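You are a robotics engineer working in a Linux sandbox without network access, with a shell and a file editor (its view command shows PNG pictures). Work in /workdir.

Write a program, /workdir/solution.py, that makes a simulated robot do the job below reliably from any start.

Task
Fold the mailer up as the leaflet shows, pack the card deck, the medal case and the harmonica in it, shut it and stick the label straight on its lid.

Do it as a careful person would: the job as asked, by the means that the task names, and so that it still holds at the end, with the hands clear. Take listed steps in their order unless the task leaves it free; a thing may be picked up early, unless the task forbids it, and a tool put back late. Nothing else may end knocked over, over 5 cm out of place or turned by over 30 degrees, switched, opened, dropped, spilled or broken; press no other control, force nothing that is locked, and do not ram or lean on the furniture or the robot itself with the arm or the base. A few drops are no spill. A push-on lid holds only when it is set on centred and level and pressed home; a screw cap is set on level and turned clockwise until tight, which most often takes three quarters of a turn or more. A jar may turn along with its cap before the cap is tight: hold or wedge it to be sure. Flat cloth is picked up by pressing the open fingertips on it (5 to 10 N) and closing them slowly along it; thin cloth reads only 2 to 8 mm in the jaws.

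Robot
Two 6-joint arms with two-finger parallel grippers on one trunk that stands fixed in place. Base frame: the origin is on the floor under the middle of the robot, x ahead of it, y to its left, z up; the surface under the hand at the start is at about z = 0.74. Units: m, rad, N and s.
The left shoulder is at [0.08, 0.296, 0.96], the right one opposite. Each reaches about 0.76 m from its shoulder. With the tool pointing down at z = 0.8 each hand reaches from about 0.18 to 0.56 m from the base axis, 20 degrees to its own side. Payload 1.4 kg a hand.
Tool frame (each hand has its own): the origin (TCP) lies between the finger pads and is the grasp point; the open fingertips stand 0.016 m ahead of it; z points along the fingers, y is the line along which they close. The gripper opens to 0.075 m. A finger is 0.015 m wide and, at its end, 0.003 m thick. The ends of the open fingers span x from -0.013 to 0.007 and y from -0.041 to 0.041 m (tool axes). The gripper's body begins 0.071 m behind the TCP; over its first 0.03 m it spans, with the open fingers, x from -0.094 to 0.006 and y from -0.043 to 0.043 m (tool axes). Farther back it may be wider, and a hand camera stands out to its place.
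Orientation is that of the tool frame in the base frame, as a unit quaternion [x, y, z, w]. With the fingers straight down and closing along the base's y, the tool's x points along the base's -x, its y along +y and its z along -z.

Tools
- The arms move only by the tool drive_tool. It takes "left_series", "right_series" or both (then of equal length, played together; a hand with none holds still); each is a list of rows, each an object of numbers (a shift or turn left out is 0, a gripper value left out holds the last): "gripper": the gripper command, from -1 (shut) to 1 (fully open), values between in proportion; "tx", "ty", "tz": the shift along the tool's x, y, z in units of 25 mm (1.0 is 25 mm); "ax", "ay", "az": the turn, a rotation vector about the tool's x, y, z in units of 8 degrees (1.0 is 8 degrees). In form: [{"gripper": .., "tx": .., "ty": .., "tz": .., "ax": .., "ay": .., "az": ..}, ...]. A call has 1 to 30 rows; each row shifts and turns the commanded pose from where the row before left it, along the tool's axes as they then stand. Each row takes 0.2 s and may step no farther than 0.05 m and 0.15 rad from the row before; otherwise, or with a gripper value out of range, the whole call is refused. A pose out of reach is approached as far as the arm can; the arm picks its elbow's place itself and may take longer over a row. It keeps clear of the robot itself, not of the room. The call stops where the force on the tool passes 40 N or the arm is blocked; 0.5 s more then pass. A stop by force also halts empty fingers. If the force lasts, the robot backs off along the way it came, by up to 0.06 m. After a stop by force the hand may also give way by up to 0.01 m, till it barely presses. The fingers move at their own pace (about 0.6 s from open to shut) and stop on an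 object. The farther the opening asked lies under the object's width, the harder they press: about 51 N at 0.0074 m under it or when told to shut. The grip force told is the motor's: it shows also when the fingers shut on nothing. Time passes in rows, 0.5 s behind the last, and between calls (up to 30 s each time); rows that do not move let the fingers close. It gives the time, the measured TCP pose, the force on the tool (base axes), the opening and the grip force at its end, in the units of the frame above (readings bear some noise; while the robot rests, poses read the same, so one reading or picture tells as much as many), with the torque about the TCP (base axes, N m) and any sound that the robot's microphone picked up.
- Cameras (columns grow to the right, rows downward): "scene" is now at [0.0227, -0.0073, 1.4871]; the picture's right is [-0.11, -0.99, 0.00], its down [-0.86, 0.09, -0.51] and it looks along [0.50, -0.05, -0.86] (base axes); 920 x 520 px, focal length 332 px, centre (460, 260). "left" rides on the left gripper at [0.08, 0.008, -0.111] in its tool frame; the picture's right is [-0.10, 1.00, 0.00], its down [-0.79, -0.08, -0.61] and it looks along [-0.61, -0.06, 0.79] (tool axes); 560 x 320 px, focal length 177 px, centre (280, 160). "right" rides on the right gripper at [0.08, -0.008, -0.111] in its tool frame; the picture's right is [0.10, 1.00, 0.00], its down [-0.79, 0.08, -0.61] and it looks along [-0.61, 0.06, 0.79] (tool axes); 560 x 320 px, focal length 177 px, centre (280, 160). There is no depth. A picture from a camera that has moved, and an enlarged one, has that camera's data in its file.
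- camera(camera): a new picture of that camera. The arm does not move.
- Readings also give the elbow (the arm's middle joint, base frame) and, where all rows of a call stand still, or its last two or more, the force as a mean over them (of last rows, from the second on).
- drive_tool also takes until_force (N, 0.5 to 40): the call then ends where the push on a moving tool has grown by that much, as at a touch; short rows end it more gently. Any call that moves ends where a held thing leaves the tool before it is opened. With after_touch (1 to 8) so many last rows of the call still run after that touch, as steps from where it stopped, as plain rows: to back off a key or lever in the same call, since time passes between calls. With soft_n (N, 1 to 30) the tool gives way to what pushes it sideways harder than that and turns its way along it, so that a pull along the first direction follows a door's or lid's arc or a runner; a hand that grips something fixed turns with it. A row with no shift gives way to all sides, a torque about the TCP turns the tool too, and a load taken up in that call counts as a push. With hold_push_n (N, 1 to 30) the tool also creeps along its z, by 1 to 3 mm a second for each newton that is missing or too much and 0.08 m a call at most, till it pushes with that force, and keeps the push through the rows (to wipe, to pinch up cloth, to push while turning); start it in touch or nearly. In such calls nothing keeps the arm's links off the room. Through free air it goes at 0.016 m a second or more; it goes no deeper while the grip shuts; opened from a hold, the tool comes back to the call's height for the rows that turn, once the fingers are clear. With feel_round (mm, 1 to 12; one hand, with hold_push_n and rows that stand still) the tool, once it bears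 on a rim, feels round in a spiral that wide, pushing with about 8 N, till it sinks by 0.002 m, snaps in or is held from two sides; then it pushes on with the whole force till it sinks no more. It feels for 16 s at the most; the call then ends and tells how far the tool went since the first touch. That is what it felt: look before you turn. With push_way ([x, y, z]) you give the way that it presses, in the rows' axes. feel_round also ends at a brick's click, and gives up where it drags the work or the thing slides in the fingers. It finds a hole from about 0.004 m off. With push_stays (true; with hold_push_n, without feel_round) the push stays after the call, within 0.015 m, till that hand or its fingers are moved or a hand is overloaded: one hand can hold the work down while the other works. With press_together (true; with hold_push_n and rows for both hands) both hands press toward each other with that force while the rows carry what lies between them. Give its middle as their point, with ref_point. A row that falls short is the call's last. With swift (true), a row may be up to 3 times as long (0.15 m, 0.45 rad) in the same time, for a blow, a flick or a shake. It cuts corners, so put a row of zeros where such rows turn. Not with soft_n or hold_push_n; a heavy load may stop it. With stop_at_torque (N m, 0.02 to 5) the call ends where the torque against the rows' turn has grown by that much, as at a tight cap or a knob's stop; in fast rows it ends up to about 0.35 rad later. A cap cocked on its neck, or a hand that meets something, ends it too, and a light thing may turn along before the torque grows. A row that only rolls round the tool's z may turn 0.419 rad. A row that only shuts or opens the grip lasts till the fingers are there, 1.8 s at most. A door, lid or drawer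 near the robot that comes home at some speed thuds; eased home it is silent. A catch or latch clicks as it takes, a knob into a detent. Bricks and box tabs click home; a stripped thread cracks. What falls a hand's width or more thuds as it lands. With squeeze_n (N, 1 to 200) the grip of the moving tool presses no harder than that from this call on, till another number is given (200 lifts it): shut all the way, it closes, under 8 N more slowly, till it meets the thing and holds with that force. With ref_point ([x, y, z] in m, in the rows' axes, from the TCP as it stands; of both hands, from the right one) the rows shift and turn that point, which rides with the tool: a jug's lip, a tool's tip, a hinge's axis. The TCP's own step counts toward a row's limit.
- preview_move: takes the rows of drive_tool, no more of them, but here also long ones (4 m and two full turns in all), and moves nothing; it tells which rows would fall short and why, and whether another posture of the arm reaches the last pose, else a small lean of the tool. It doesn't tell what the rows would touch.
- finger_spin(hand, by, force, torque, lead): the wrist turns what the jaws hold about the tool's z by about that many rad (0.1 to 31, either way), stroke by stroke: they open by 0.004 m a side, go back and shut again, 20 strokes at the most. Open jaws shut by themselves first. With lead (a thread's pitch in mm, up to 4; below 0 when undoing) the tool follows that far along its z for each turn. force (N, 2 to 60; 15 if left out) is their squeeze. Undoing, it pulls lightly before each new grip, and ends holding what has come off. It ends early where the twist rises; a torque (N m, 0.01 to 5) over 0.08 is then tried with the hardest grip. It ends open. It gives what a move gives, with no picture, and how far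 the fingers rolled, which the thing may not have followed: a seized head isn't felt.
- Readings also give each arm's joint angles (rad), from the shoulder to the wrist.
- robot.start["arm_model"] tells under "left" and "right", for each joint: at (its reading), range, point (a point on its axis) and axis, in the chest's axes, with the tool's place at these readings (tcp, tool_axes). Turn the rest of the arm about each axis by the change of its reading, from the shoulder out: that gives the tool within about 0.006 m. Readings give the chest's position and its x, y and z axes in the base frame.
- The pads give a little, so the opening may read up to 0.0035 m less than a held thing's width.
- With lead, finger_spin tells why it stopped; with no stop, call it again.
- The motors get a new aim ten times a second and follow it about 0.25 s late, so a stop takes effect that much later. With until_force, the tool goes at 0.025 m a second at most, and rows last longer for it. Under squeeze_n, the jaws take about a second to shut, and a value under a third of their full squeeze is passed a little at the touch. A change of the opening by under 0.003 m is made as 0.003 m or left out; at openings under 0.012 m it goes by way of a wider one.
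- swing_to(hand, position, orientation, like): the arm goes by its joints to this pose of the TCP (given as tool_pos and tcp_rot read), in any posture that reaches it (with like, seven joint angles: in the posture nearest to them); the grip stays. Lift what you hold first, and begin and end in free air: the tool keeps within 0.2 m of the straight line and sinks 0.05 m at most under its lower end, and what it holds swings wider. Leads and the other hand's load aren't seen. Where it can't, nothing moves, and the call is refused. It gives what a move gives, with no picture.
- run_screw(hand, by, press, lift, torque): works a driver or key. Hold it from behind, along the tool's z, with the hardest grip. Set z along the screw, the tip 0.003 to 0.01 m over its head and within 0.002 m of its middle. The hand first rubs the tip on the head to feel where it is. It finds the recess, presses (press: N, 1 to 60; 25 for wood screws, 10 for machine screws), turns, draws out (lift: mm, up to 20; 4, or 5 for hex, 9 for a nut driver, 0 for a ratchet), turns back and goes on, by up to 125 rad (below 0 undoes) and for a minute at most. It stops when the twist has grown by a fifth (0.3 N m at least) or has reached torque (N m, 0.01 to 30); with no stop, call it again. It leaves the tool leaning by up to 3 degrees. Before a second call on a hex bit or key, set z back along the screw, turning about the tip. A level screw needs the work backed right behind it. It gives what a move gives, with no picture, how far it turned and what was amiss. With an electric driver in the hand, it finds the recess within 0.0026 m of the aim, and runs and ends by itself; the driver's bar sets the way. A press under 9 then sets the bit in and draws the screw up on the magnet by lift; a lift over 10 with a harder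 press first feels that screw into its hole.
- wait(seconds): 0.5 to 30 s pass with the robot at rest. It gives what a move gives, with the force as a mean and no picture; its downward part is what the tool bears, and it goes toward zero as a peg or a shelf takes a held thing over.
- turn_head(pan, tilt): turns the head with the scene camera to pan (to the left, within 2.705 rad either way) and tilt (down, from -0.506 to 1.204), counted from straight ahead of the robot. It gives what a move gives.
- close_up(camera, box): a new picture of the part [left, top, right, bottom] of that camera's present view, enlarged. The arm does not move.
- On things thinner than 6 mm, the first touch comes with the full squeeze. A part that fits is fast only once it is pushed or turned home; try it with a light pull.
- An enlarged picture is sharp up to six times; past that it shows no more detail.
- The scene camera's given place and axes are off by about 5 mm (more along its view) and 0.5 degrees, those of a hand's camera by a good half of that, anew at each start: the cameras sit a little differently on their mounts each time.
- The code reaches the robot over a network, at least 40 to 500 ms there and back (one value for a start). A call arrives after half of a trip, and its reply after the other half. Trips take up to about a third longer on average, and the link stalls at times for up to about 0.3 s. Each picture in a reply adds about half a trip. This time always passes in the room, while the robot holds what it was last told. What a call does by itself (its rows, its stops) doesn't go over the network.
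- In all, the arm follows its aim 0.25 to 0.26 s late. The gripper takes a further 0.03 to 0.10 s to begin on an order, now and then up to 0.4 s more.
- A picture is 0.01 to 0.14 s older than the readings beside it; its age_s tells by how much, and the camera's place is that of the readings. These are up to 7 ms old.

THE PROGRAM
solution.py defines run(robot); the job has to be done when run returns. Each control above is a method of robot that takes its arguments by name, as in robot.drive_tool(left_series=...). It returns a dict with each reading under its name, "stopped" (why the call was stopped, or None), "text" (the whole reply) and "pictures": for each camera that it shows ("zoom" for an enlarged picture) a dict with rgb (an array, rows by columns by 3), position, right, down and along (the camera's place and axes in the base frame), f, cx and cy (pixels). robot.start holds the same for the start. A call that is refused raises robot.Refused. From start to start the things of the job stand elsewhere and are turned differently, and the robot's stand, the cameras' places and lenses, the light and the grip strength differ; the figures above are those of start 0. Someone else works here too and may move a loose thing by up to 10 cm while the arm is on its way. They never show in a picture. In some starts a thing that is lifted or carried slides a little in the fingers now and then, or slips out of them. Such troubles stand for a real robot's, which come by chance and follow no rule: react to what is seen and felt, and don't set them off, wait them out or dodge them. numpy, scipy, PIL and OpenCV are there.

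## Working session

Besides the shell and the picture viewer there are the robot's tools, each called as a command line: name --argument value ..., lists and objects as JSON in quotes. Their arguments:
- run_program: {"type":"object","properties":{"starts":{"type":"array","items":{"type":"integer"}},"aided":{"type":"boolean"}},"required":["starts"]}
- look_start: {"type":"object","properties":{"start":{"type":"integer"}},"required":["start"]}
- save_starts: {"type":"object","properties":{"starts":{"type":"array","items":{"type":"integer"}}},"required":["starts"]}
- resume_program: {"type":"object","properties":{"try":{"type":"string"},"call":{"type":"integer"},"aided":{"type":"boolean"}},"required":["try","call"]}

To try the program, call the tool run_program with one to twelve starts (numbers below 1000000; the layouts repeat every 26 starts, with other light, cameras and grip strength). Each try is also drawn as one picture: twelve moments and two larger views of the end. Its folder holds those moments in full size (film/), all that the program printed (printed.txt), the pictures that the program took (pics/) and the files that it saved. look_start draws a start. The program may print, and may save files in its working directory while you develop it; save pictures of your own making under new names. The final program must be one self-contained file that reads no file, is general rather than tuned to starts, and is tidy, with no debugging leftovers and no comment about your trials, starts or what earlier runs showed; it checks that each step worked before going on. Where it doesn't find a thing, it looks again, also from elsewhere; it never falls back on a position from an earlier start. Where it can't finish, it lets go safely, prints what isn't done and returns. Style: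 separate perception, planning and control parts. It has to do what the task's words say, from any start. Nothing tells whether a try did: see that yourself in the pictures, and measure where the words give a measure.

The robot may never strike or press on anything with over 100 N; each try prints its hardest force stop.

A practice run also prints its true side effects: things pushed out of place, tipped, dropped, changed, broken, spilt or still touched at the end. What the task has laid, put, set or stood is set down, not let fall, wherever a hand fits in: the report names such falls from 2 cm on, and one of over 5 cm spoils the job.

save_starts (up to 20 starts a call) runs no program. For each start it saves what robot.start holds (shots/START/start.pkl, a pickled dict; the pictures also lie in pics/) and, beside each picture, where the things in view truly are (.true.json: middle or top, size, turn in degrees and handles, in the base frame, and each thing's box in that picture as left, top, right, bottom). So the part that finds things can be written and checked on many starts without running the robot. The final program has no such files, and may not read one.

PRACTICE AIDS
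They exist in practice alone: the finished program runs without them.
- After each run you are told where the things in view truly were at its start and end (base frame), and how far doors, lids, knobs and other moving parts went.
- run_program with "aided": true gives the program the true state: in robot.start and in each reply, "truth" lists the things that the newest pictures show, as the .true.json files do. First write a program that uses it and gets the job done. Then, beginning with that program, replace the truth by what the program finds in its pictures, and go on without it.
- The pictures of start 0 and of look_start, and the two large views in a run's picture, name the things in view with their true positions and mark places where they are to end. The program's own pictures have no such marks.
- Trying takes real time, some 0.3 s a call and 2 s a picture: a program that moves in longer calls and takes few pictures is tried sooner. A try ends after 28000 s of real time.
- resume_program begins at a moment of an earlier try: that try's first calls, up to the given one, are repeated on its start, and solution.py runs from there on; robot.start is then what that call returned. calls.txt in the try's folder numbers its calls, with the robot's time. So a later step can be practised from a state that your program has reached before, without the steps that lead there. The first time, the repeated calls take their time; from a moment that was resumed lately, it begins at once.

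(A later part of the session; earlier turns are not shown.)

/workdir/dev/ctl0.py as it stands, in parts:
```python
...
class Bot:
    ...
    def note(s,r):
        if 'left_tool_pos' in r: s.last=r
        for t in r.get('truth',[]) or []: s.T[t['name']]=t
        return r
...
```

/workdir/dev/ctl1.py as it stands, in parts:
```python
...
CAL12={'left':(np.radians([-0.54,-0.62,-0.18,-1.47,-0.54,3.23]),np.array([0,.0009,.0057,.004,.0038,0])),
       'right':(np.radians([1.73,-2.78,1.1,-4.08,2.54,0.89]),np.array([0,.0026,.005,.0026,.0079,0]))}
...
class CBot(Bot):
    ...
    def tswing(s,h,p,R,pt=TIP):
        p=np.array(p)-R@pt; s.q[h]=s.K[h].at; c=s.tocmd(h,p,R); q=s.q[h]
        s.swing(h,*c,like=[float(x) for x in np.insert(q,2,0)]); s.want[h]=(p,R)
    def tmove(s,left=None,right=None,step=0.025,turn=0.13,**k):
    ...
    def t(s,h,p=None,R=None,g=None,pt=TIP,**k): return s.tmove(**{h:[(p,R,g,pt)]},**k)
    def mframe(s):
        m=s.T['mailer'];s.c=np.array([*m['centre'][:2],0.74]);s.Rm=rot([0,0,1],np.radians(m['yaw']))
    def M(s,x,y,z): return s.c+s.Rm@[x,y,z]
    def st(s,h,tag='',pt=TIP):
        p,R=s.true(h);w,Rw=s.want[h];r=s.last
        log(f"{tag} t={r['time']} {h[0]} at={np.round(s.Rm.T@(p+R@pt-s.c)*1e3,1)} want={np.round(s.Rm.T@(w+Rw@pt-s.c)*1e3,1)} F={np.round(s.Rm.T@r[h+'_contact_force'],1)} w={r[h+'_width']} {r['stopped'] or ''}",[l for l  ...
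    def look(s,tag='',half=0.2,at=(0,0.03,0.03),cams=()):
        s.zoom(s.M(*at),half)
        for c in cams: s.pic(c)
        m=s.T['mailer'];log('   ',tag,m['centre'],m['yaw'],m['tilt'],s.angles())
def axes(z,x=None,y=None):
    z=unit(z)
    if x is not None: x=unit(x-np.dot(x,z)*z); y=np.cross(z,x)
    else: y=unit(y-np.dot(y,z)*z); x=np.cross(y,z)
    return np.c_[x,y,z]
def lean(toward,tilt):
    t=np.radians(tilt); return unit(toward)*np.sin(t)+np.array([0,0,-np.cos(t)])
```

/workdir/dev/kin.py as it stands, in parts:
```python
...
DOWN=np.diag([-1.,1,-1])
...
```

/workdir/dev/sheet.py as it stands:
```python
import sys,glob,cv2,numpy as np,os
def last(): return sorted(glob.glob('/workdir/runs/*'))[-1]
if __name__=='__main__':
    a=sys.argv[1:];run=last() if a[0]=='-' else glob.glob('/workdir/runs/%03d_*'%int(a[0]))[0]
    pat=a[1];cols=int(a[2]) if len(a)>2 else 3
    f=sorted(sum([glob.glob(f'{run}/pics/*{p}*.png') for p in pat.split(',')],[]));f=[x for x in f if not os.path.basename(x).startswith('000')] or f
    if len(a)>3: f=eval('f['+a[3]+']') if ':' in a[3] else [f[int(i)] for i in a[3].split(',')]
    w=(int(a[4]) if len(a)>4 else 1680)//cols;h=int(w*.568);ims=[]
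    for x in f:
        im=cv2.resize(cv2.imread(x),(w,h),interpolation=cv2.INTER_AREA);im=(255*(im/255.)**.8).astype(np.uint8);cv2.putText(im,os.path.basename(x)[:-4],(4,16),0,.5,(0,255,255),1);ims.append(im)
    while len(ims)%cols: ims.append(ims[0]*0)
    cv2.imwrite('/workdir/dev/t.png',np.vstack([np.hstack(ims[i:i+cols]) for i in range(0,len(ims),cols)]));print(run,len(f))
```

```bash
cd /workdir; cat $(ls -d runs/* | tail -1)/log.txt | cut -c1-260; python3 dev/sheet.py - zoom,right 4
```

```text
STOP t=4.3 l p=[0.4116 0.0602 0.7612] err=[ 1.8 -2.3 25.8] rerr=[-0.3 -0.2 -0. ] F=[0.2, -1.4, -0.9] w=0.0 g=0.1 stopped in row 5 (left hand): the force on the tool passed its limit at 40 N (the readings are from after the stop); the commanded pose is now the 
hold t=4.3 l at=[-27.9   1.2   0.1] want=[-27.9   1.2   0.1] F=[ 1.4  0.1 -0.9] w=0.0 stopped in row 5 (left hand): the force on the tool passed its limit at 40 N (the readings are from after the stop); the commanded pose is now the measured one 
down t=7.6 r at=[257.1   5.3  53.7] want=[262.  -0.  -6.] F=[ 2.7 -9.4 20.2] w=0.0228  
push t=8.5 r at=[254.4   6.4  54. ] want=[250.  -0.  -6.] F=[ 8.3 -8.4 22. ] w=0.0228  
push t=9.4 r at=[252.4   7.9  53.3] want=[245.   0.  -6.] F=[ 8.9 -7.7 22. ] w=0.023  
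push t=10.3 r at=[245.2  14.2  50.1] want=[240.   0.  -6.] F=[ 6.2 -7.9 21.1] w=0.0228  
push t=11.3 r at=[245.1  14.5  49.5] want=[235.   0.  -6.] F=[ 8.7 -8.2 21.2] w=0.023  
push t=12.2 r at=[244.   15.2  49.6] want=[230.   0.  -6.] F=[  9.3 -10.   21.8] w=0.023  
    pushed [0.41, 0.033, 0.742] -87.0 0 {}
lift t=13.8 r at=[243.7  15.2  49.8] want=[230.   0.   0.] F=[10.1 -5.8 17.5] w=0.0233  
     [0.41, 0.033, 0.742] -87.0 0 {}
lift t=15.3 r at=[244.2  15.   48.5] want=[228.8   0.    6. ] F=[10.3 -6.9 16.1] w=0.0233  
     [0.41, 0.033, 0.742] -87.0 0 {}
lift t=16.8 r at=[244.2  14.5  47.5] want=[227.6  -0.   12. ] F=[ 8.5 -5.3 14. ] w=0.0235  
     [0.41, 0.033, 0.742] -87.0 0 {}
lift t=18.2 r at=[239.4  15.   47.3] want=[226.  -0.  20.] F=[ 6.7 -2.3 10.5] w=0.0238  
     [0.41, 0.033, 0.742] -87.0 0 {}
lift t=19.7 r at=[225.8  10.   45.6] want=[224.   0.  30.] F=[ 2.6 -1.   4.9] w=0.024  
     [0.41, 0.033, 0.742] -87.0 0 {}
    released [0.41, 0.033, 0.742] -87.0 0 {}
/workdir/runs/006_start12 13
```

View /workdir/dev/t.png

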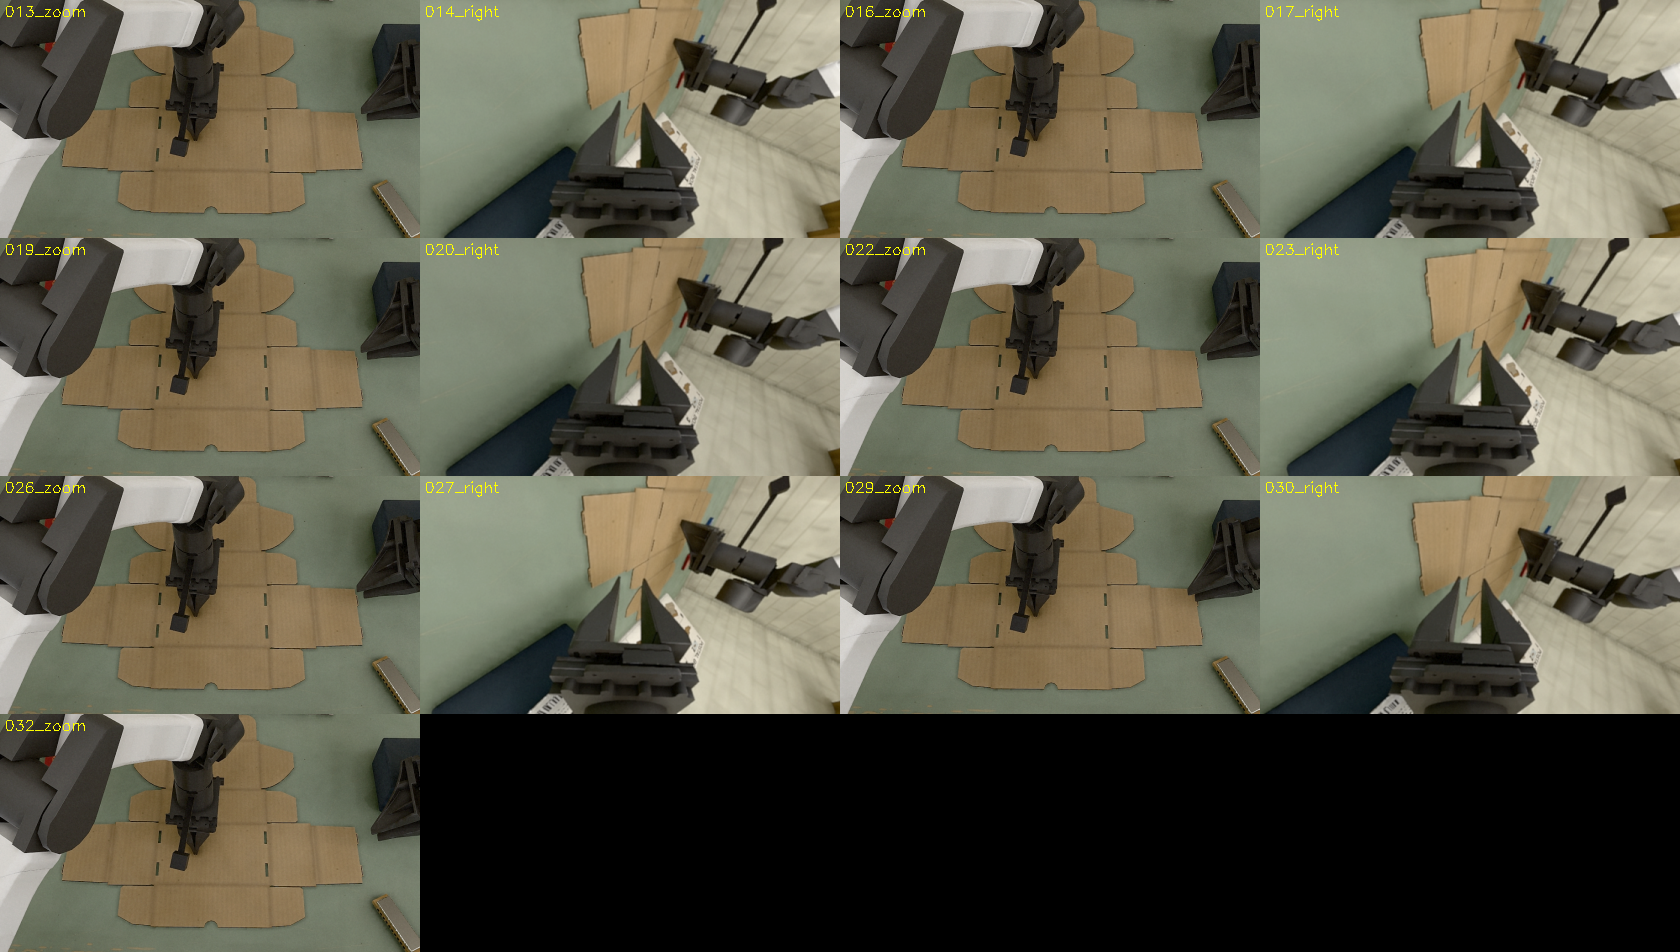

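```bash
cd /workdir; cat > dev/e2.py <<'E'
def run(robot):
    b=CBot(robot,CAL12);b.note(robot.start);b.mframe();M=b.M;Rm=b.Rm
    H,O='left','right'
    b.tswing(H,M(-.25,0,.15),DOWN)
    b.tswing(O,M(.03,0,.1),DOWN)
    b.t(O,M(.03,0,.015),g=-1);b.t(O,M(.03,0,-.025),step=.005);b.st(O,'hold')
    for tilt in (50,):
        R=Rm@axes(lean([1,0,0],tilt),x=np.array([0,-1.,0]))
        sg=1 if R[2,1]<0 else -1
        pt=np.array([.001,sg*.012,.016]);g=.024/.075*2-1
        b.t(H,M(-.262,0,.02),R,g,pt)
        b.t(H,M(-.262,0,-.008),pt=pt,step=.005);b.st(H,'down',pt)
        for x in (.25,.245,.24,.235,.23):
            b.t(H,M(-x,0,-.008),pt=pt);b.st(H,'push',pt)
        b.look('pushed',cams=[H])
        for z in (.0,.006,.012,.02,.03):
            b.t(H,M(-.23+z*.2,0,z),pt=pt);b.st(H,'lift',pt);b.look('',cams=[H])
        b.t(H,M(-.27,0,.04),pt=pt);b.look('released')
E
cat dev/kin.py dev/ctl0.py dev/ctl1.py dev/e2.py > solution.py
```

```text
(no output)
```

run_program --starts '[12]' --aided true

```text
start 12: the program ran to its end; ended at 25 s after 30 calls; force stops 0; side effects: keepsake box is still touched; picture: runs/007_start12/film.png
truly, at the start (base frame, m): mailer middle [0.41, 0.033, 0.741], turned -87.0 degrees; card deck middle [0.47, 0.441, 0.748], turned -139.0 degrees; mailer inside top [0.414, 0.033, 0.743], turned -87.0 degrees; medal case middle [0.597, 0.334, 0.748], turned -174.0 degrees; harmonica middle [0.296, -0.266, 0.748], turned -151.0 degrees; label middle [0.524, -0.319, 0.815], turned -88.0 degrees; mailer left front ear middle [0.31, 0.15, 0.741], turned to -0.0 degrees (shut 90.0, open 0.0); mailer left wall top middle [0.402, 0.208, 0.741], turned to 0.0 degrees (shut 90.0, open 0.0); mailer left inner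 wall middle [0.4, 0.247, 0.741], turned to 0.0 degrees (shut 90.0, open 0.0); mailer left outer wall middle [0.403, 0.168, 0.741], turned to -0.0 degrees (shut 90.0, open 0.0); mailer right front ear middle [0.321, -0.093, 0.741], turned to -0.0 degrees (shut 90.0, open 0.0); mailer front wall middle [0.315, 0.029, 0.741], turned to -0.0 degrees (shut 90.0, open 0.0); mailer left back ear middle [0.498, 0.159, 0.741], turned to 0.0 degrees (shut 90.0, open 0.0); mailer right outer wall middle [0.416, -0.102, 0.741], turned to -0.0 degrees (shut 90.0, open 0.0); mailer right wall top middle [0.418, -0.142, 0.741], turned to 0.0 degrees (shut 90.0, open 0.0); mailer back wall middle [0.505, 0.037, 0.741], turned to -0.0 degrees (shut 90.0, open 0.0)
truly, at the end (base frame, m): mailer middle [0.411, 0.028, 0.741], turned -87.0 degrees; card deck middle [0.47, 0.441, 0.748], turned -139.0 degrees; mailer inside top [0.415, 0.029, 0.743], turned -87.0 degrees; medal case middle [0.597, 0.334, 0.748], turned -174.0 degrees; harmonica middle [0.296, -0.266, 0.748], turned -151.0 degrees; label middle [0.524, -0.319, 0.815], turned -88.0 degrees; mailer left inner wall middle [0.401, 0.242, 0.742], turned to 0.0 degrees (shut 90.0, open 0.0); mailer back wall middle [0.506, 0.033, 0.741], turned to 0.0 degrees (shut 90.0, open 0.0); mailer front wall middle [0.316, 0.024, 0.742], turned to 0.0 degrees (shut 90.0, open 0.0); mailer right outer wall middle [0.417, -0.106, 0.741], turned to 0.0 degrees (shut 90.0, open 0.0); mailer left wall top middle [0.402, 0.203, 0.742], turned to -0.0 degrees (shut 90.0, open 0.0); mailer right back ear middle [0.51, -0.088, 0.742], turned to 0.0 degrees (shut 90.0, open 0.0); mailer right front ear middle [0.322, -0.097, 0.742], turned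 to 0.0 degrees (shut 90.0, open 0.0); mailer right wall top middle [0.419, -0.146, 0.741], turned to 0.0 degrees (shut 90.0, open 0.0); mailer left outer wall middle [0.404, 0.163, 0.742], turned to 0.0 degrees (shut 90.0, open 0.0); mailer left back ear middle [0.499, 0.154, 0.742], turned to 0.0 degrees (shut 90.0, open 0.0)
truly, parts that move: mailer left front ear turns from 90 (shut) to 0 (open) degrees: -0 at the start, -0 to -0 on the way, 0 at the end; mailer left wall top turns from 90 (shut) to 0 (open) degrees: 0 at the start, 0 to 0 on the way, -0 at the end; mailer left inner wall turns from 90 (shut) to 0 (open) degrees: 0 at the start, 0 to 0 on the way, 0 at the end; mailer left outer wall turns from 90 (shut) to 0 (open) degrees: -0 at the start, -0 to -0 on the way, 0 at the end; mailer right front ear turns from 90 (shut) to 0 (open) degrees: -0 at the start, -0 to -0 on the way, 0 at the end; mailer front wall turns from 90 (shut) to 0 (open) degrees: -0 at the start, -0 to -0 on the way, 0 at the end; mailer left back ear turns from 90 (shut) to 0 (open) degrees: 0 at the start, 0 to 0 on the way, 0 at the end; mailer right outer wall turns from 90 (shut) to 0 (open) degrees: -0 at the start, -0 to -0 on the way, 0 at the end
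```

```bash
cd /workdir; cat $(ls -d runs/* | tail -1)/log.txt | cut -c1-260; python3 dev/sheet.py - zoom,left 4 0:12
```

```text
hold t=6.4 r at=[28.4  0.7 -0.2] want=[ 30.  -0. -25.] F=[ 2.6 -2.8  8.5] w=0.0  
down t=10.4 l at=[-2.621e+02  1.000e-01 -2.000e+00] want=[-262.    0.   -8.] F=[ 0.9 -2.1  4.2] w=0.024  
push t=11.3 l at=[-258.6    1.5   -1.6] want=[-250.    0.   -8.] F=[-6.9  2.6  1. ] w=0.024  
push t=12.2 l at=[-255.1    2.9   -1.9] want=[-245.   -0.   -8.] F=[-5.   2.2  3. ] w=0.024  
push t=13.3 l at=[-249.5    3.7   -2.1] want=[-240.   -0.   -8.] F=[-7.2  2.2  2.7] w=0.024  
push t=14.3 l at=[-245.1    4.    -2.4] want=[-235.   -0.   -8.] F=[-5.8  0.3  4.5] w=0.024  
push t=15.2 l at=[-241.2    4.9   -2.2] want=[-230.   -0.   -8.] F=[-6.6  0.4  4.4] w=0.024  
    pushed [0.411, 0.028, 0.741] -87.0 0 {}
lift t=16.6 l at=[-240.9    1.7   -1.9] want=[-230.   -0.    0.] F=[-4.6  0.6  0.5] w=0.0242  
     [0.411, 0.028, 0.741] -87.0 0 {}
lift t=18.1 l at=[-239.5    2.9    0.7] want=[-228.8   -0.     6. ] F=[-4.9  3.2 -1.5] w=0.0242  
     [0.411, 0.028, 0.741] -87.0 0 {}
lift t=19.6 l at=[-229.4   -1.9    7.1] want=[-227.6    0.    12. ] F=[-1.7  1.5 -0.4] w=0.024  
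     [0.411, 0.028, 0.741] -87.0 0 {}
lift t=21.1 l at=[-227.    -1.2   16. ] want=[-226.    0.   20.] F=[ 0.1 -0.5 -1.2] w=0.024  
     [0.411, 0.028, 0.741] -87.0 0 {}
lift t=22.6 l at=[-224.7   -0.5   26.2] want=[-224.   -0.   30.] F=[ 0.4 -0.  -0.4] w=0.024  
     [0.411, 0.028, 0.741] -87.0 0 {}
    released [0.411, 0.028, 0.741] -87.0 0 {}
/workdir/runs/007_start12 12
```

View /workdir/dev/t.png

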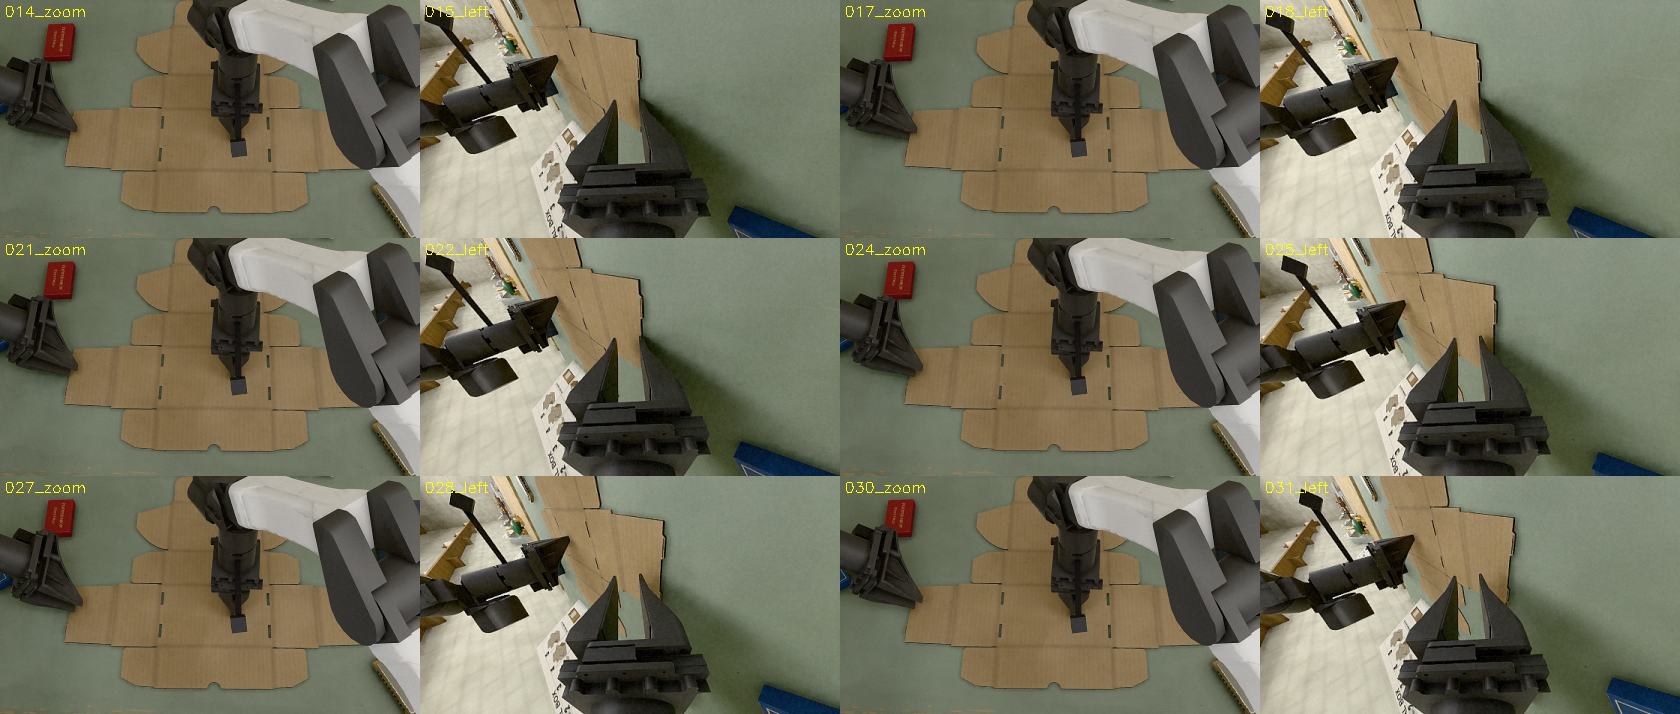

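```bash
cd /workdir; cat > dev/e2.py <<'E'
np.set_printoptions(suppress=True)
def run(robot):
    b=CBot(robot,CAL12);b.note(robot.start);b.mframe();M=b.M;Rm=b.Rm
    H,O='left','right'
    b.tswing(H,M(-.25,0,.15),DOWN)
    b.tswing(O,M(.03,0,.1),DOWN)
    b.t(O,M(.03,0,.015),g=-1);b.t(O,M(.03,0,-.04),step=.005);b.st(O,'hold')
    for tilt in (3,15,28):
        b.mframe()
        R=Rm@axes(lean([1,0,0],tilt),x=np.array([0,-1.,0]))
        sg=1 if R[2,1]<0 else -1
        pt=np.array([.001,sg*.0375,.016]);g=1
        if tilt==3: R=Rm@axes(lean([1,0,0],12),x=np.array([0,-1.,0]));pt[1]*=.4;g=-.2
        b.t(H,M(-.256,0,.02),R,g,pt)
        b.t(H,M(-.256,0,-.006),pt=pt,step=.005);b.st(H,'down',pt)
        b.t(H,M(-.228,0,-.006),pt=pt,step=.005);b.st(H,'push',pt)
        for z in (.003,.009,.016,.03):
            b.t(H,M(-.228+z*.2,0,z),pt=pt,step=.003);b.st(H,'lift',pt)
        b.look('',cams=[H])
        b.t(H,M(-.27,0,.04),pt=pt);b.look('released')
E
cat dev/kin.py dev/ctl0.py dev/ctl1.py dev/e2.py > solution.py
```

```text
(no output)
```

run_program --starts '[12]' --aided true

```text
start 12: the program ran to its end; ended at 46 s after 37 calls; force stops 0; side effects: keepsake box is still touched; picture: runs/008_start12/film.png
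truly, at the start (base frame, m): mailer middle [0.41, 0.033, 0.741], turned -87.0 degrees; card deck middle [0.47, 0.441, 0.748], turned -139.0 degrees; mailer inside top [0.414, 0.033, 0.743], turned -87.0 degrees; medal case middle [0.597, 0.334, 0.748], turned -174.0 degrees; harmonica middle [0.296, -0.266, 0.748], turned -151.0 degrees; label middle [0.524, -0.319, 0.815], turned -88.0 degrees; mailer left front ear middle [0.31, 0.15, 0.741], turned to -0.0 degrees (shut 90.0, open 0.0); mailer left wall top middle [0.402, 0.208, 0.741], turned to 0.0 degrees (shut 90.0, open 0.0); mailer left inner wall middle [0.4, 0.247, 0.741], turned to 0.0 degrees (shut 90.0, open 0.0); mailer left outer wall middle [0.403, 0.168, 0.741], turned to -0.0 degrees (shut 90.0, open 0.0); mailer right front ear middle [0.321, -0.093, 0.741], turned to -0.0 degrees (shut 90.0, open 0.0); mailer front wall middle [0.315, 0.029, 0.741], turned to -0.0 degrees (shut 90.0, open 0.0); mailer left back ear middle [0.498, 0.159, 0.741], turned to 0.0 degrees (shut 90.0, open 0.0); mailer right outer wall middle [0.416, -0.102, 0.741], turned to -0.0 degrees (shut 90.0, open 0.0); mailer right wall top middle [0.418, -0.142, 0.741], turned to 0.0 degrees (shut 90.0, open 0.0); mailer back wall middle [0.505, 0.037, 0.741], turned to -0.0 degrees (shut 90.0, open 0.0)
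truly, at the end (base frame, m): mailer middle [0.41, 0.033, 0.741], turned -87.0 degrees; card deck middle [0.47, 0.441, 0.748], turned -139.0 degrees; mailer inside top [0.414, 0.033, 0.743], turned -87.0 degrees; medal case middle [0.597, 0.334, 0.748], turned -174.0 degrees; harmonica middle [0.296, -0.266, 0.748], turned -151.0 degrees; label middle [0.524, -0.319, 0.815], turned -88.0 degrees; mailer left inner wall middle [0.4, 0.247, 0.742], turned to 0.2 degrees (shut 90.0, open 0.0); mailer front wall middle [0.315, 0.029, 0.742], turned to 0.0 degrees (shut 90.0, open 0.0); mailer back wall middle [0.505, 0.037, 0.741], turned to 0.0 degrees (shut 90.0, open 0.0); mailer left wall top middle [0.402, 0.208, 0.742], turned to 0.0 degrees (shut 90.0, open 0.0); mailer right outer wall middle [0.416, -0.102, 0.741], turned to 0.0 degrees (shut 90.0, open 0.0); mailer right back ear middle [0.509, -0.084, 0.742], turned to 0.0 degrees (shut 90.0, open 0.0); mailer right front ear middle [0.321, -0.093, 0.742], turned to 0.0 degrees (shut 90.0, open 0.0); mailer left outer wall middle [0.403, 0.168, 0.742], turned to 0.0 degrees (shut 90.0, open 0.0); mailer right wall top middle [0.418, -0.142, 0.741], turned to -0.0 degrees (shut 90.0, open 0.0); mailer left back ear middle [0.498, 0.159, 0.742], turned to 0.0 degrees (shut 90.0, open 0.0)
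truly, parts that move: mailer left front ear turns from 90 (shut) to 0 (open) degrees: -0 at the start, -0 to -0 on the way, 0 at the end; mailer left wall top turns from 90 (shut) to 0 (open) degrees: 0 at the start, -0.2 to 7.2 on the way, 0 at the end; mailer left inner wall turns from 90 (shut) to 0 (open) degrees: 0 at the start, 0 to 6.9 on the way, 0.2 at the end; mailer left outer wall turns from 90 (shut) to 0 (open) degrees: -0 at the start, -0 to 4.9 on the way, 0 at the end; mailer right front ear turns from 90 (shut) to 0 (open) degrees: -0 at the start, -0 to -0 on the way, 0 at the end; mailer front wall turns from 90 (shut) to 0 (open) degrees: -0 at the start, -0 to -0 on the way, 0 at the end; mailer left back ear turns from 90 (shut) to 0 (open) degrees: 0 at the start, 0 to 0 on the way, 0 at the end; mailer right outer wall turns from 90 (shut) to 0 (open) degrees: -0 at the start, -0 to -0 on the way, 0 at the end
```

```bash
cd /workdir; cat $(ls -d runs/* | tail -1)/log.txt | cut -c1-260; python3 dev/sheet.py - zoom,left 3 0:12
```

```text
hold t=7.0 r at=[28.6  0.3 -0.7] want=[ 30.  -0. -40.] F=[ 3.1 -4.3 12.9] w=0.0  
down t=10.8 l at=[-258.     1.4   -3.7] want=[-256.    0.   -6.] F=[ 0.4 -3.5  2.9] w=0.0295  
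push t=12.7 l at=[-245.5    2.    -3.6] want=[-228.   -0.   -6.] F=[-5.   1.   2.7] w=0.03  
lift t=14.2 l at=[-246.     1.4   -0. ] want=[-227.4    0.     3. ] F=[-5.   2.1 -2.6] w=0.03  
lift t=15.5 l at=[-245.1    1.8    6.2] want=[-226.2    0.     9. ] F=[-5.1  1.2 -1.5] w=0.03  
lift t=16.8 l at=[-245.2    1.1   11.2] want=[-224.8   -0.    16. ] F=[-4.9 -0.5  0. ] w=0.03  
lift t=18.6 l at=[-241.7    1.6   27. ] want=[-222.    0.   30.] F=[-5.7  0.2 -1. ] w=0.03  
     [0.41, 0.033, 0.741] -87.0 0 {'left wall top': 7.2, 'left inner wall': 6.9, 'left outer wall': 4.9}
    released [0.41, 0.033, 0.741] -87.0 0 {}
down t=23.6 l at=[-257.5    2.    -3. ] want=[-256.    0.   -6.] F=[-0.2 -0.8  3.1] w=0.0746  
push t=25.5 l at=[-245.4    1.8   -3.3] want=[-228.   -0.   -6.] F=[-4.4  0.5  0.4] w=0.0749  
lift t=27.0 l at=[-245.8    0.9   -1.8] want=[-227.4    0.     3. ] F=[-3.5  0.4 -1.6] w=0.0749  
lift t=28.3 l at=[-245.7    0.8    5.2] want=[-226.2    0.     9. ] F=[-3.6  1.1 -0.4] w=0.0749  
lift t=29.6 l at=[-244.7    1.4   12.7] want=[-224.8   -0.    16. ] F=[-2.6  3.9 -2.2] w=0.0749  
lift t=31.4 l at=[-241.9    1.4   26.6] want=[-222.    0.   30.] F=[-4.8 -0.3 -0.8] w=0.0749  
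     [0.41, 0.033, 0.741] -87.0 0 {'left wall top': 6.9, 'left inner wall': 6.6, 'left outer wall': 4.8}
    released [0.41, 0.033, 0.741] -87.0 0 {}
down t=36.4 l at=[-256.5    0.3   -3.2] want=[-256.    0.   -6.] F=[-0.1  0.4  2.6] w=0.0744  
push t=38.3 l at=[-245.7    2.5   -3.4] want=[-228.   -0.   -6.] F=[-6.3  1.4  5.5] w=0.0746  
lift t=39.8 l at=[-245.3    2.1   -2.9] want=[-227.4    0.     3. ] F=[-4.5  2.4 -0.7] w=0.0749  
lift t=41.1 l at=[-245.5    2.3    2.2] want=[-226.2    0.     9. ] F=[-4.9  0.1 -1.2] w=0.0749  
lift t=42.5 l at=[-244.9    2.    10.2] want=[-224.8   -0.    16. ] F=[-4.1  0.2 -0.1] w=0.0749  
lift t=44.2 l at=[-227.3   -0.6   26.2] want=[-222.    0.   30.] F=[-0.9  0.5 -1.4] w=0.0746  
     [0.41, 0.033, 0.741] -87.0 0 {}
    released [0.41, 0.033, 0.741] -87.0 0 {}
/workdir/runs/008_start12 9
```

View /workdir/dev/t.png

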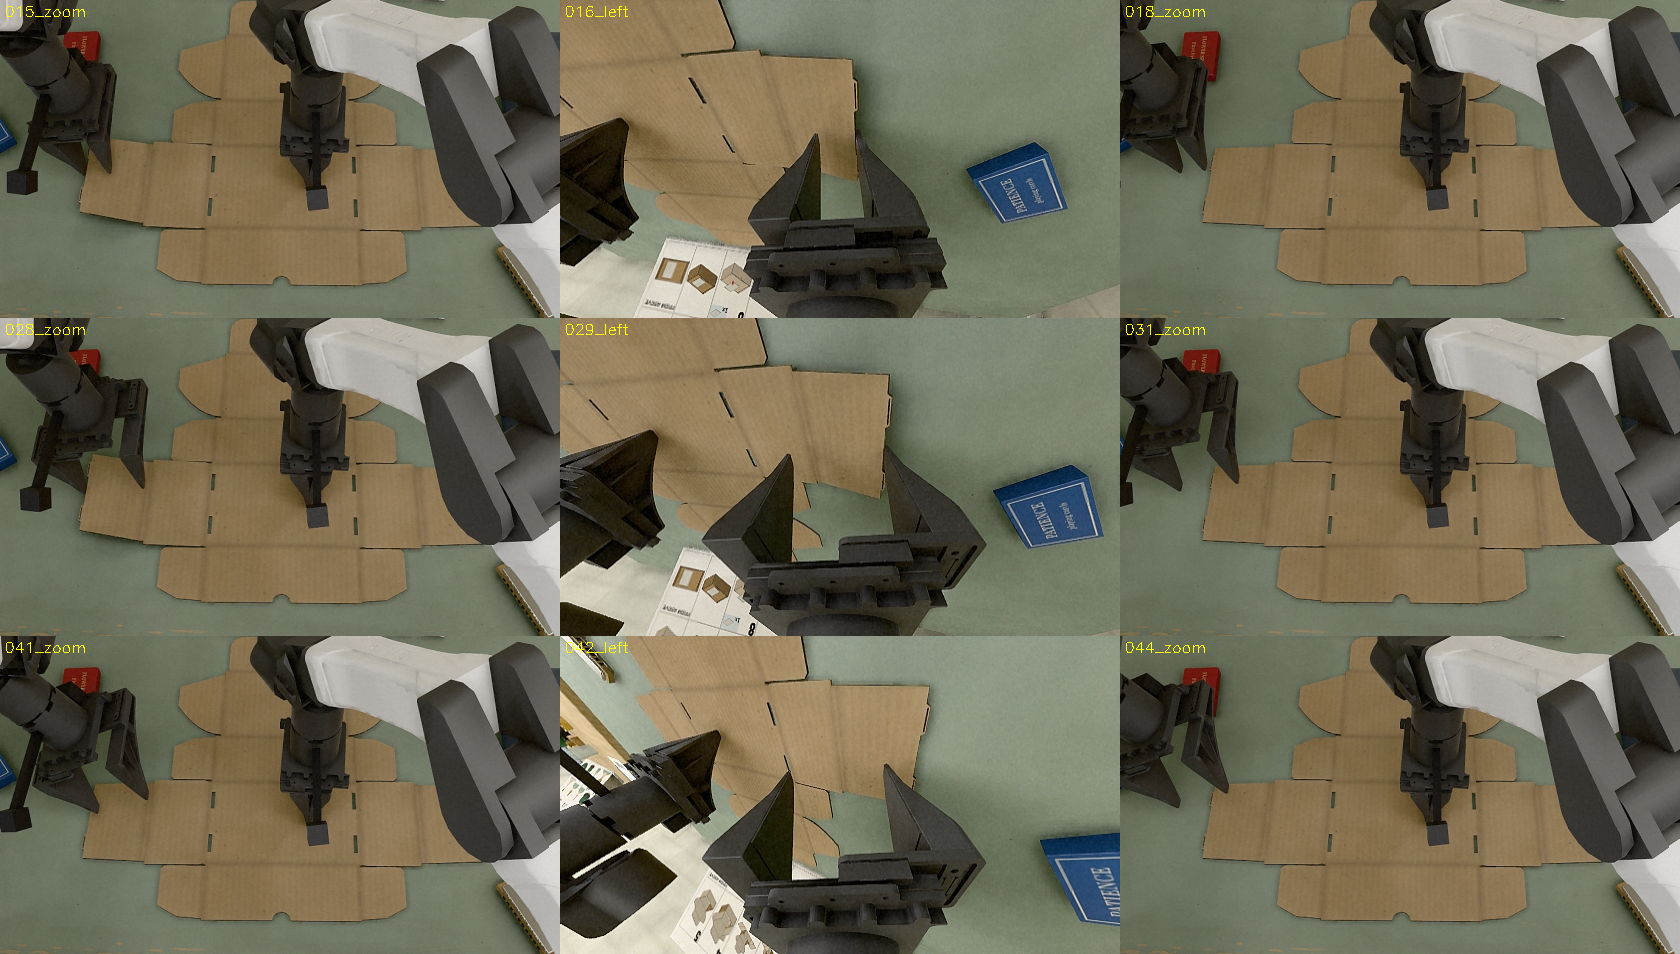

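```bash
cd /workdir; cat > dev/e2.py <<'E'
np.set_printoptions(suppress=True)
def run(robot):
    b=CBot(robot,CAL12);b.note(robot.start);b.mframe();M=b.M;Rm=b.Rm
    H,O='left','right'
    b.tswing(H,M(-.1,-.1,.15),DOWN)
    b.tswing(O,M(.15,0.03,.1),DOWN)
    b.t(O,M(.15,0.035,.015),g=-1);b.t(O,M(.15,0.035,-.04),step=.005);b.st(O,'hold')
    R=Rm@axes(lean([0,1,0],12),x=np.array([-1.,0,0]))
    sg=1 if R[2,1]<0 else -1
    pt=np.array([.001,sg*.0375,.016]);g=1
    X=-.05
    def arc(a,r): a=np.radians(a);return M(X,-.059-r*np.cos(a),r*np.sin(a))
    b.t(H,M(X,-.138,.02),R,g,pt)
    b.t(H,M(X,-.138,-.006),pt=pt,step=.005);b.st(H,'down',pt)
    b.t(H,M(X,-.114,-.006),pt=pt,step=.005);b.st(H,'push',pt)
    def path(a0,a1,r): return [(arc(a,r),None,None,pt) for a in np.linspace(a0,a1,int(abs(a1-a0)/6)+2)]
    for a in (15,30,45):
        b.tmove(left=path(a-15,a,.055),step=.005);b.st(H,f'lift {a}',pt);b.look()
    prev=45
    for a in (60,90,110,130,150):
        b.tmove(left=path(prev,a,.055));b.st(H,f'fold {a}',pt);b.look()
        prev=a-55
        b.tmove(left=path(a,prev,.055));b.st(H,f'back',pt);b.look()
    robot.wait(seconds=20);b.look('20s')
    robot.wait(seconds=30);b.look('50s')
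E
cat dev/kin.py dev/ctl0.py dev/ctl1.py dev/e2.py > solution.py
```

```text
(no output)
```

run_program --starts '[12]' --aided true

```text
start 12: the program ran to its end; ended at 105 s after 37 calls; force stops 0; side effects: keepsake box right side is still touched; picture: runs/009_start12/film.png
truly, at the start (base frame, m): mailer middle [0.41, 0.033, 0.741], turned -87.0 degrees; card deck middle [0.47, 0.441, 0.748], turned -139.0 degrees; mailer inside top [0.414, 0.033, 0.743], turned -87.0 degrees; medal case middle [0.597, 0.334, 0.748], turned -174.0 degrees; harmonica middle [0.296, -0.266, 0.748], turned -151.0 degrees; label middle [0.524, -0.319, 0.815], turned -88.0 degrees; mailer left front ear middle [0.31, 0.15, 0.741], turned to -0.0 degrees (shut 90.0, open 0.0); mailer left wall top middle [0.402, 0.208, 0.741], turned to 0.0 degrees (shut 90.0, open 0.0); mailer left inner wall middle [0.4, 0.247, 0.741], turned to 0.0 degrees (shut 90.0, open 0.0); mailer left outer wall middle [0.403, 0.168, 0.741], turned to -0.0 degrees (shut 90.0, open 0.0); mailer right front ear middle [0.321, -0.093, 0.741], turned to -0.0 degrees (shut 90.0, open 0.0); mailer front wall middle [0.315, 0.029, 0.741], turned to -0.0 degrees (shut 90.0, open 0.0); mailer left back ear middle [0.498, 0.159, 0.741], turned to 0.0 degrees (shut 90.0, open 0.0); mailer right outer wall middle [0.416, -0.102, 0.741], turned to -0.0 degrees (shut 90.0, open 0.0); mailer right wall top middle [0.418, -0.142, 0.741], turned to 0.0 degrees (shut 90.0, open 0.0); mailer back wall middle [0.505, 0.037, 0.741], turned to -0.0 degrees (shut 90.0, open 0.0)
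truly, at the end (base frame, m): mailer middle [0.411, 0.034, 0.742], turned -88.0 degrees; card deck middle [0.47, 0.441, 0.748], turned -139.0 degrees; mailer inside top [0.415, 0.034, 0.743], turned -88.0 degrees; medal case middle [0.597, 0.334, 0.748], turned -174.0 degrees; harmonica middle [0.296, -0.266, 0.748], turned -151.0 degrees; label middle [0.524, -0.319, 0.815], turned -88.0 degrees; mailer right outer wall middle [0.416, -0.101, 0.741], turned to -0.0 degrees (shut 90.0, open 0.0); mailer right wall top middle [0.418, -0.141, 0.741], turned to 0.2 degrees (shut 90.0, open 0.0); mailer right back ear middle [0.51, -0.084, 0.742], turned to 0.6 degrees (shut 90.0, open 0.0); mailer right inner wall middle [0.419, -0.18, 0.742], turned to -0.0 degrees (shut 90.0, open 0.0); mailer front wall middle [0.316, 0.03, 0.742], turned to 1.1 degrees (shut 90.0, open 0.0); mailer left outer wall middle [0.406, 0.169, 0.742], turned to 0.1 degrees (shut 90.0, open 0.0); mailer left front ear middle [0.313, 0.152, 0.742], turned to -0.0 degrees (shut 90.0, open 0.0); mailer right front ear middle [0.322, -0.091, 0.742], turned to 0.4 degrees (shut 90.0, open 0.0); mailer left wall top middle [0.405, 0.208, 0.742], turned to -0.0 degrees (shut 90.0, open 0.0); mailer back wall middle [0.507, 0.037, 0.741], turned to 0.0 degrees (shut 90.0, open 0.0)
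truly, parts that move: mailer left front ear turns from 90 (shut) to 0 (open) degrees: -0 at the start, -0 to -0 on the way, -0 at the end; mailer left wall top turns from 90 (shut) to 0 (open) degrees: 0 at the start, 0 to 0 on the way, -0 at the end; mailer left inner wall turns from 90 (shut) to 0 (open) degrees: 0 at the start, 0 to 0 on the way, 0 at the end; mailer left outer wall turns from 90 (shut) to 0 (open) degrees: -0 at the start, -0 to 0.1 on the way, 0.1 at the end; mailer right front ear turns from 90 (shut) to 0 (open) degrees: -0 at the start, -0 to 0.5 on the way, 0.4 at the end; mailer front wall turns from 90 (shut) to 0 (open) degrees: -0 at the start, -0 to 1.1 on the way, 1.1 at the end; mailer left back ear turns from 90 (shut) to 0 (open) degrees: 0 at the start, 0 to 0 on the way, -0 at the end; mailer right outer wall turns from 90 (shut) to 0 (open) degrees: -0 at the start, -0 to -0 on the way, -0 at the end
```

```bash
cd /workdir; cat $(ls -d runs/* | tail -1)/log.txt | cut -c1-260; python3 dev/sheet.py - zoom,left 4 2:14
```

```text
hold t=6.9 r at=[150.6  36.9  -1. ] want=[150.  35. -40.] F=[ 2.7 -7.  15.1] w=0.0  
down t=11.9 l at=[ -50.4 -137.2    0.3] want=[ -50. -138.   -6.] F=[-1.1 -0.7  5.7] w=0.0749  
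push t=13.7 l at=[ -51.6 -135.4   -0.4] want=[ -50. -114.   -6.] F=[-1.7 -5.5  6.1] w=0.0749  
lift 15 t=15.4 l at=[ -50.9 -118.5   11.1] want=[ -50.  -112.1   14.2] F=[ 0.8 -0.  -0.8] w=0.0749  
     [0.411, 0.034, 0.742] -88.0 0 {'front wall': 1.1, 'right back ear': 0.6, 'right lid wing': 0.6}
lift 30 t=17.2 l at=[ -48.5 -111.    24.2] want=[ -50.  -106.6   27.5] F=[-0.4  0.5 -0.9] w=0.0749  
     [0.411, 0.034, 0.742] -88.0 0 {'front wall': 1.1, 'right back ear': 0.6, 'right lid wing': 0.6}
lift 45 t=19.0 l at=[ -49.3 -101.3   36.1] want=[-50.  -97.9  38.9] F=[ 0.1 -0.6 -1.5] w=0.0749  
     [0.411, 0.034, 0.742] -88.0 0 {'front wall': 1.1, 'right back ear': 0.6, 'right lid wing': 0.6}
fold 60 t=20.9 l at=[-49.4 -88.6  46.2] want=[-50.  -86.5  47.6] F=[ 4.   2.4 -0.8] w=0.0749  
     [0.411, 0.034, 0.742] -88.0 0 {'front wall': 1.1, 'right back ear': 0.6, 'right lid wing': 0.6}
back t=24.2 l at=[ -49.7 -114.5    6.6] want=[ -50.  -113.8    4.8] F=[0.  0.1 1.2] w=0.0749  
     [0.411, 0.034, 0.742] -88.0 0 {'front wall': 1.1, 'right back ear': 0.6, 'right lid wing': 0.6}
fold 90 t=28.5 l at=[-48.6 -58.8  55.5] want=[-50. -59.  55.] F=[-1.4 -1.9  0.4] w=0.0749  
     [0.411, 0.034, 0.742] -88.0 0 {'front wall': 1.1, 'right back ear': 0.6, 'right lid wing': 0.6}
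back t=31.9 l at=[ -49.  -105.7   30.9] want=[ -50.  -104.1   31.5] F=[-1.   1.1  2.5] w=0.0749  
     [0.411, 0.034, 0.742] -88.0 0 {'front wall': 1.1, 'right back ear': 0.6, 'right lid wing': 0.6}
fold 110 t=35.7 l at=[-49.6 -41.9  51.9] want=[-50.  -40.2  51.7] F=[-3.2 -4.2  0. ] w=0.0749  
     [0.411, 0.034, 0.742] -88.0 0 {'front wall': 1.1, 'right back ear': 0.6, 'right lid wing': 0.6}
back t=38.9 l at=[-49.8 -92.9  43.8] want=[-50.  -90.5  45.1] F=[ 2.6  3.  -0.3] w=0.0749  
     [0.411, 0.034, 0.742] -88.0 0 {'front wall': 1.1, 'right back ear': 0.6, 'right lid wing': 0.6}
fold 130 t=42.7 l at=[-51.1 -25.2  43.7] want=[-50.  -23.6  42.1] F=[-1.3 -2.   0.4] w=0.0749  
     [0.411, 0.034, 0.742] -88.0 0 {'front wall': 1.1, 'right back ear': 0.6, 'right lid wing': 0.6}
back t=45.9 l at=[-50.2 -74.5  50.9] want=[-50.  -73.2  53.1] F=[ 3.6  3.5 -1.9] w=0.0749  
     [0.411, 0.034, 0.742] -88.0 0 {'front wall': 1.1, 'right back ear': 0.6, 'right lid wing': 0.6}
fold 150 t=49.7 l at=[-50.5 -13.2  27.8] want=[-50.  -11.4  27.5] F=[-2.3 -2.4  0.5] w=0.0749  
     [0.411, 0.034, 0.742] -88.0 0 {'front wall': 1.1, 'right back ear': 0.6, 'right lid wing': 0.6}
back t=53.0 l at=[-48.8 -55.1  51.6] want=[-50.  -54.2  54.8] F=[2.9 2.6 0.2] w=0.0749  
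     [0.411, 0.034, 0.742] -88.0 0 {'front wall': 1.1, 'right back ear': 0.6, 'right lid wing': 0.6}
    20s [0.411, 0.034, 0.742] -88.0 0 {'front wall': 1.1, 'right back ear': 0.6, 'right lid wing': 0.6}
    50s [0.411, 0.034, 0.742] -88.0 0 {'front wall': 1.1, 'right back ear': 0.6, 'right lid wing': 0.6}
/workdir/runs/009_start12 12
```

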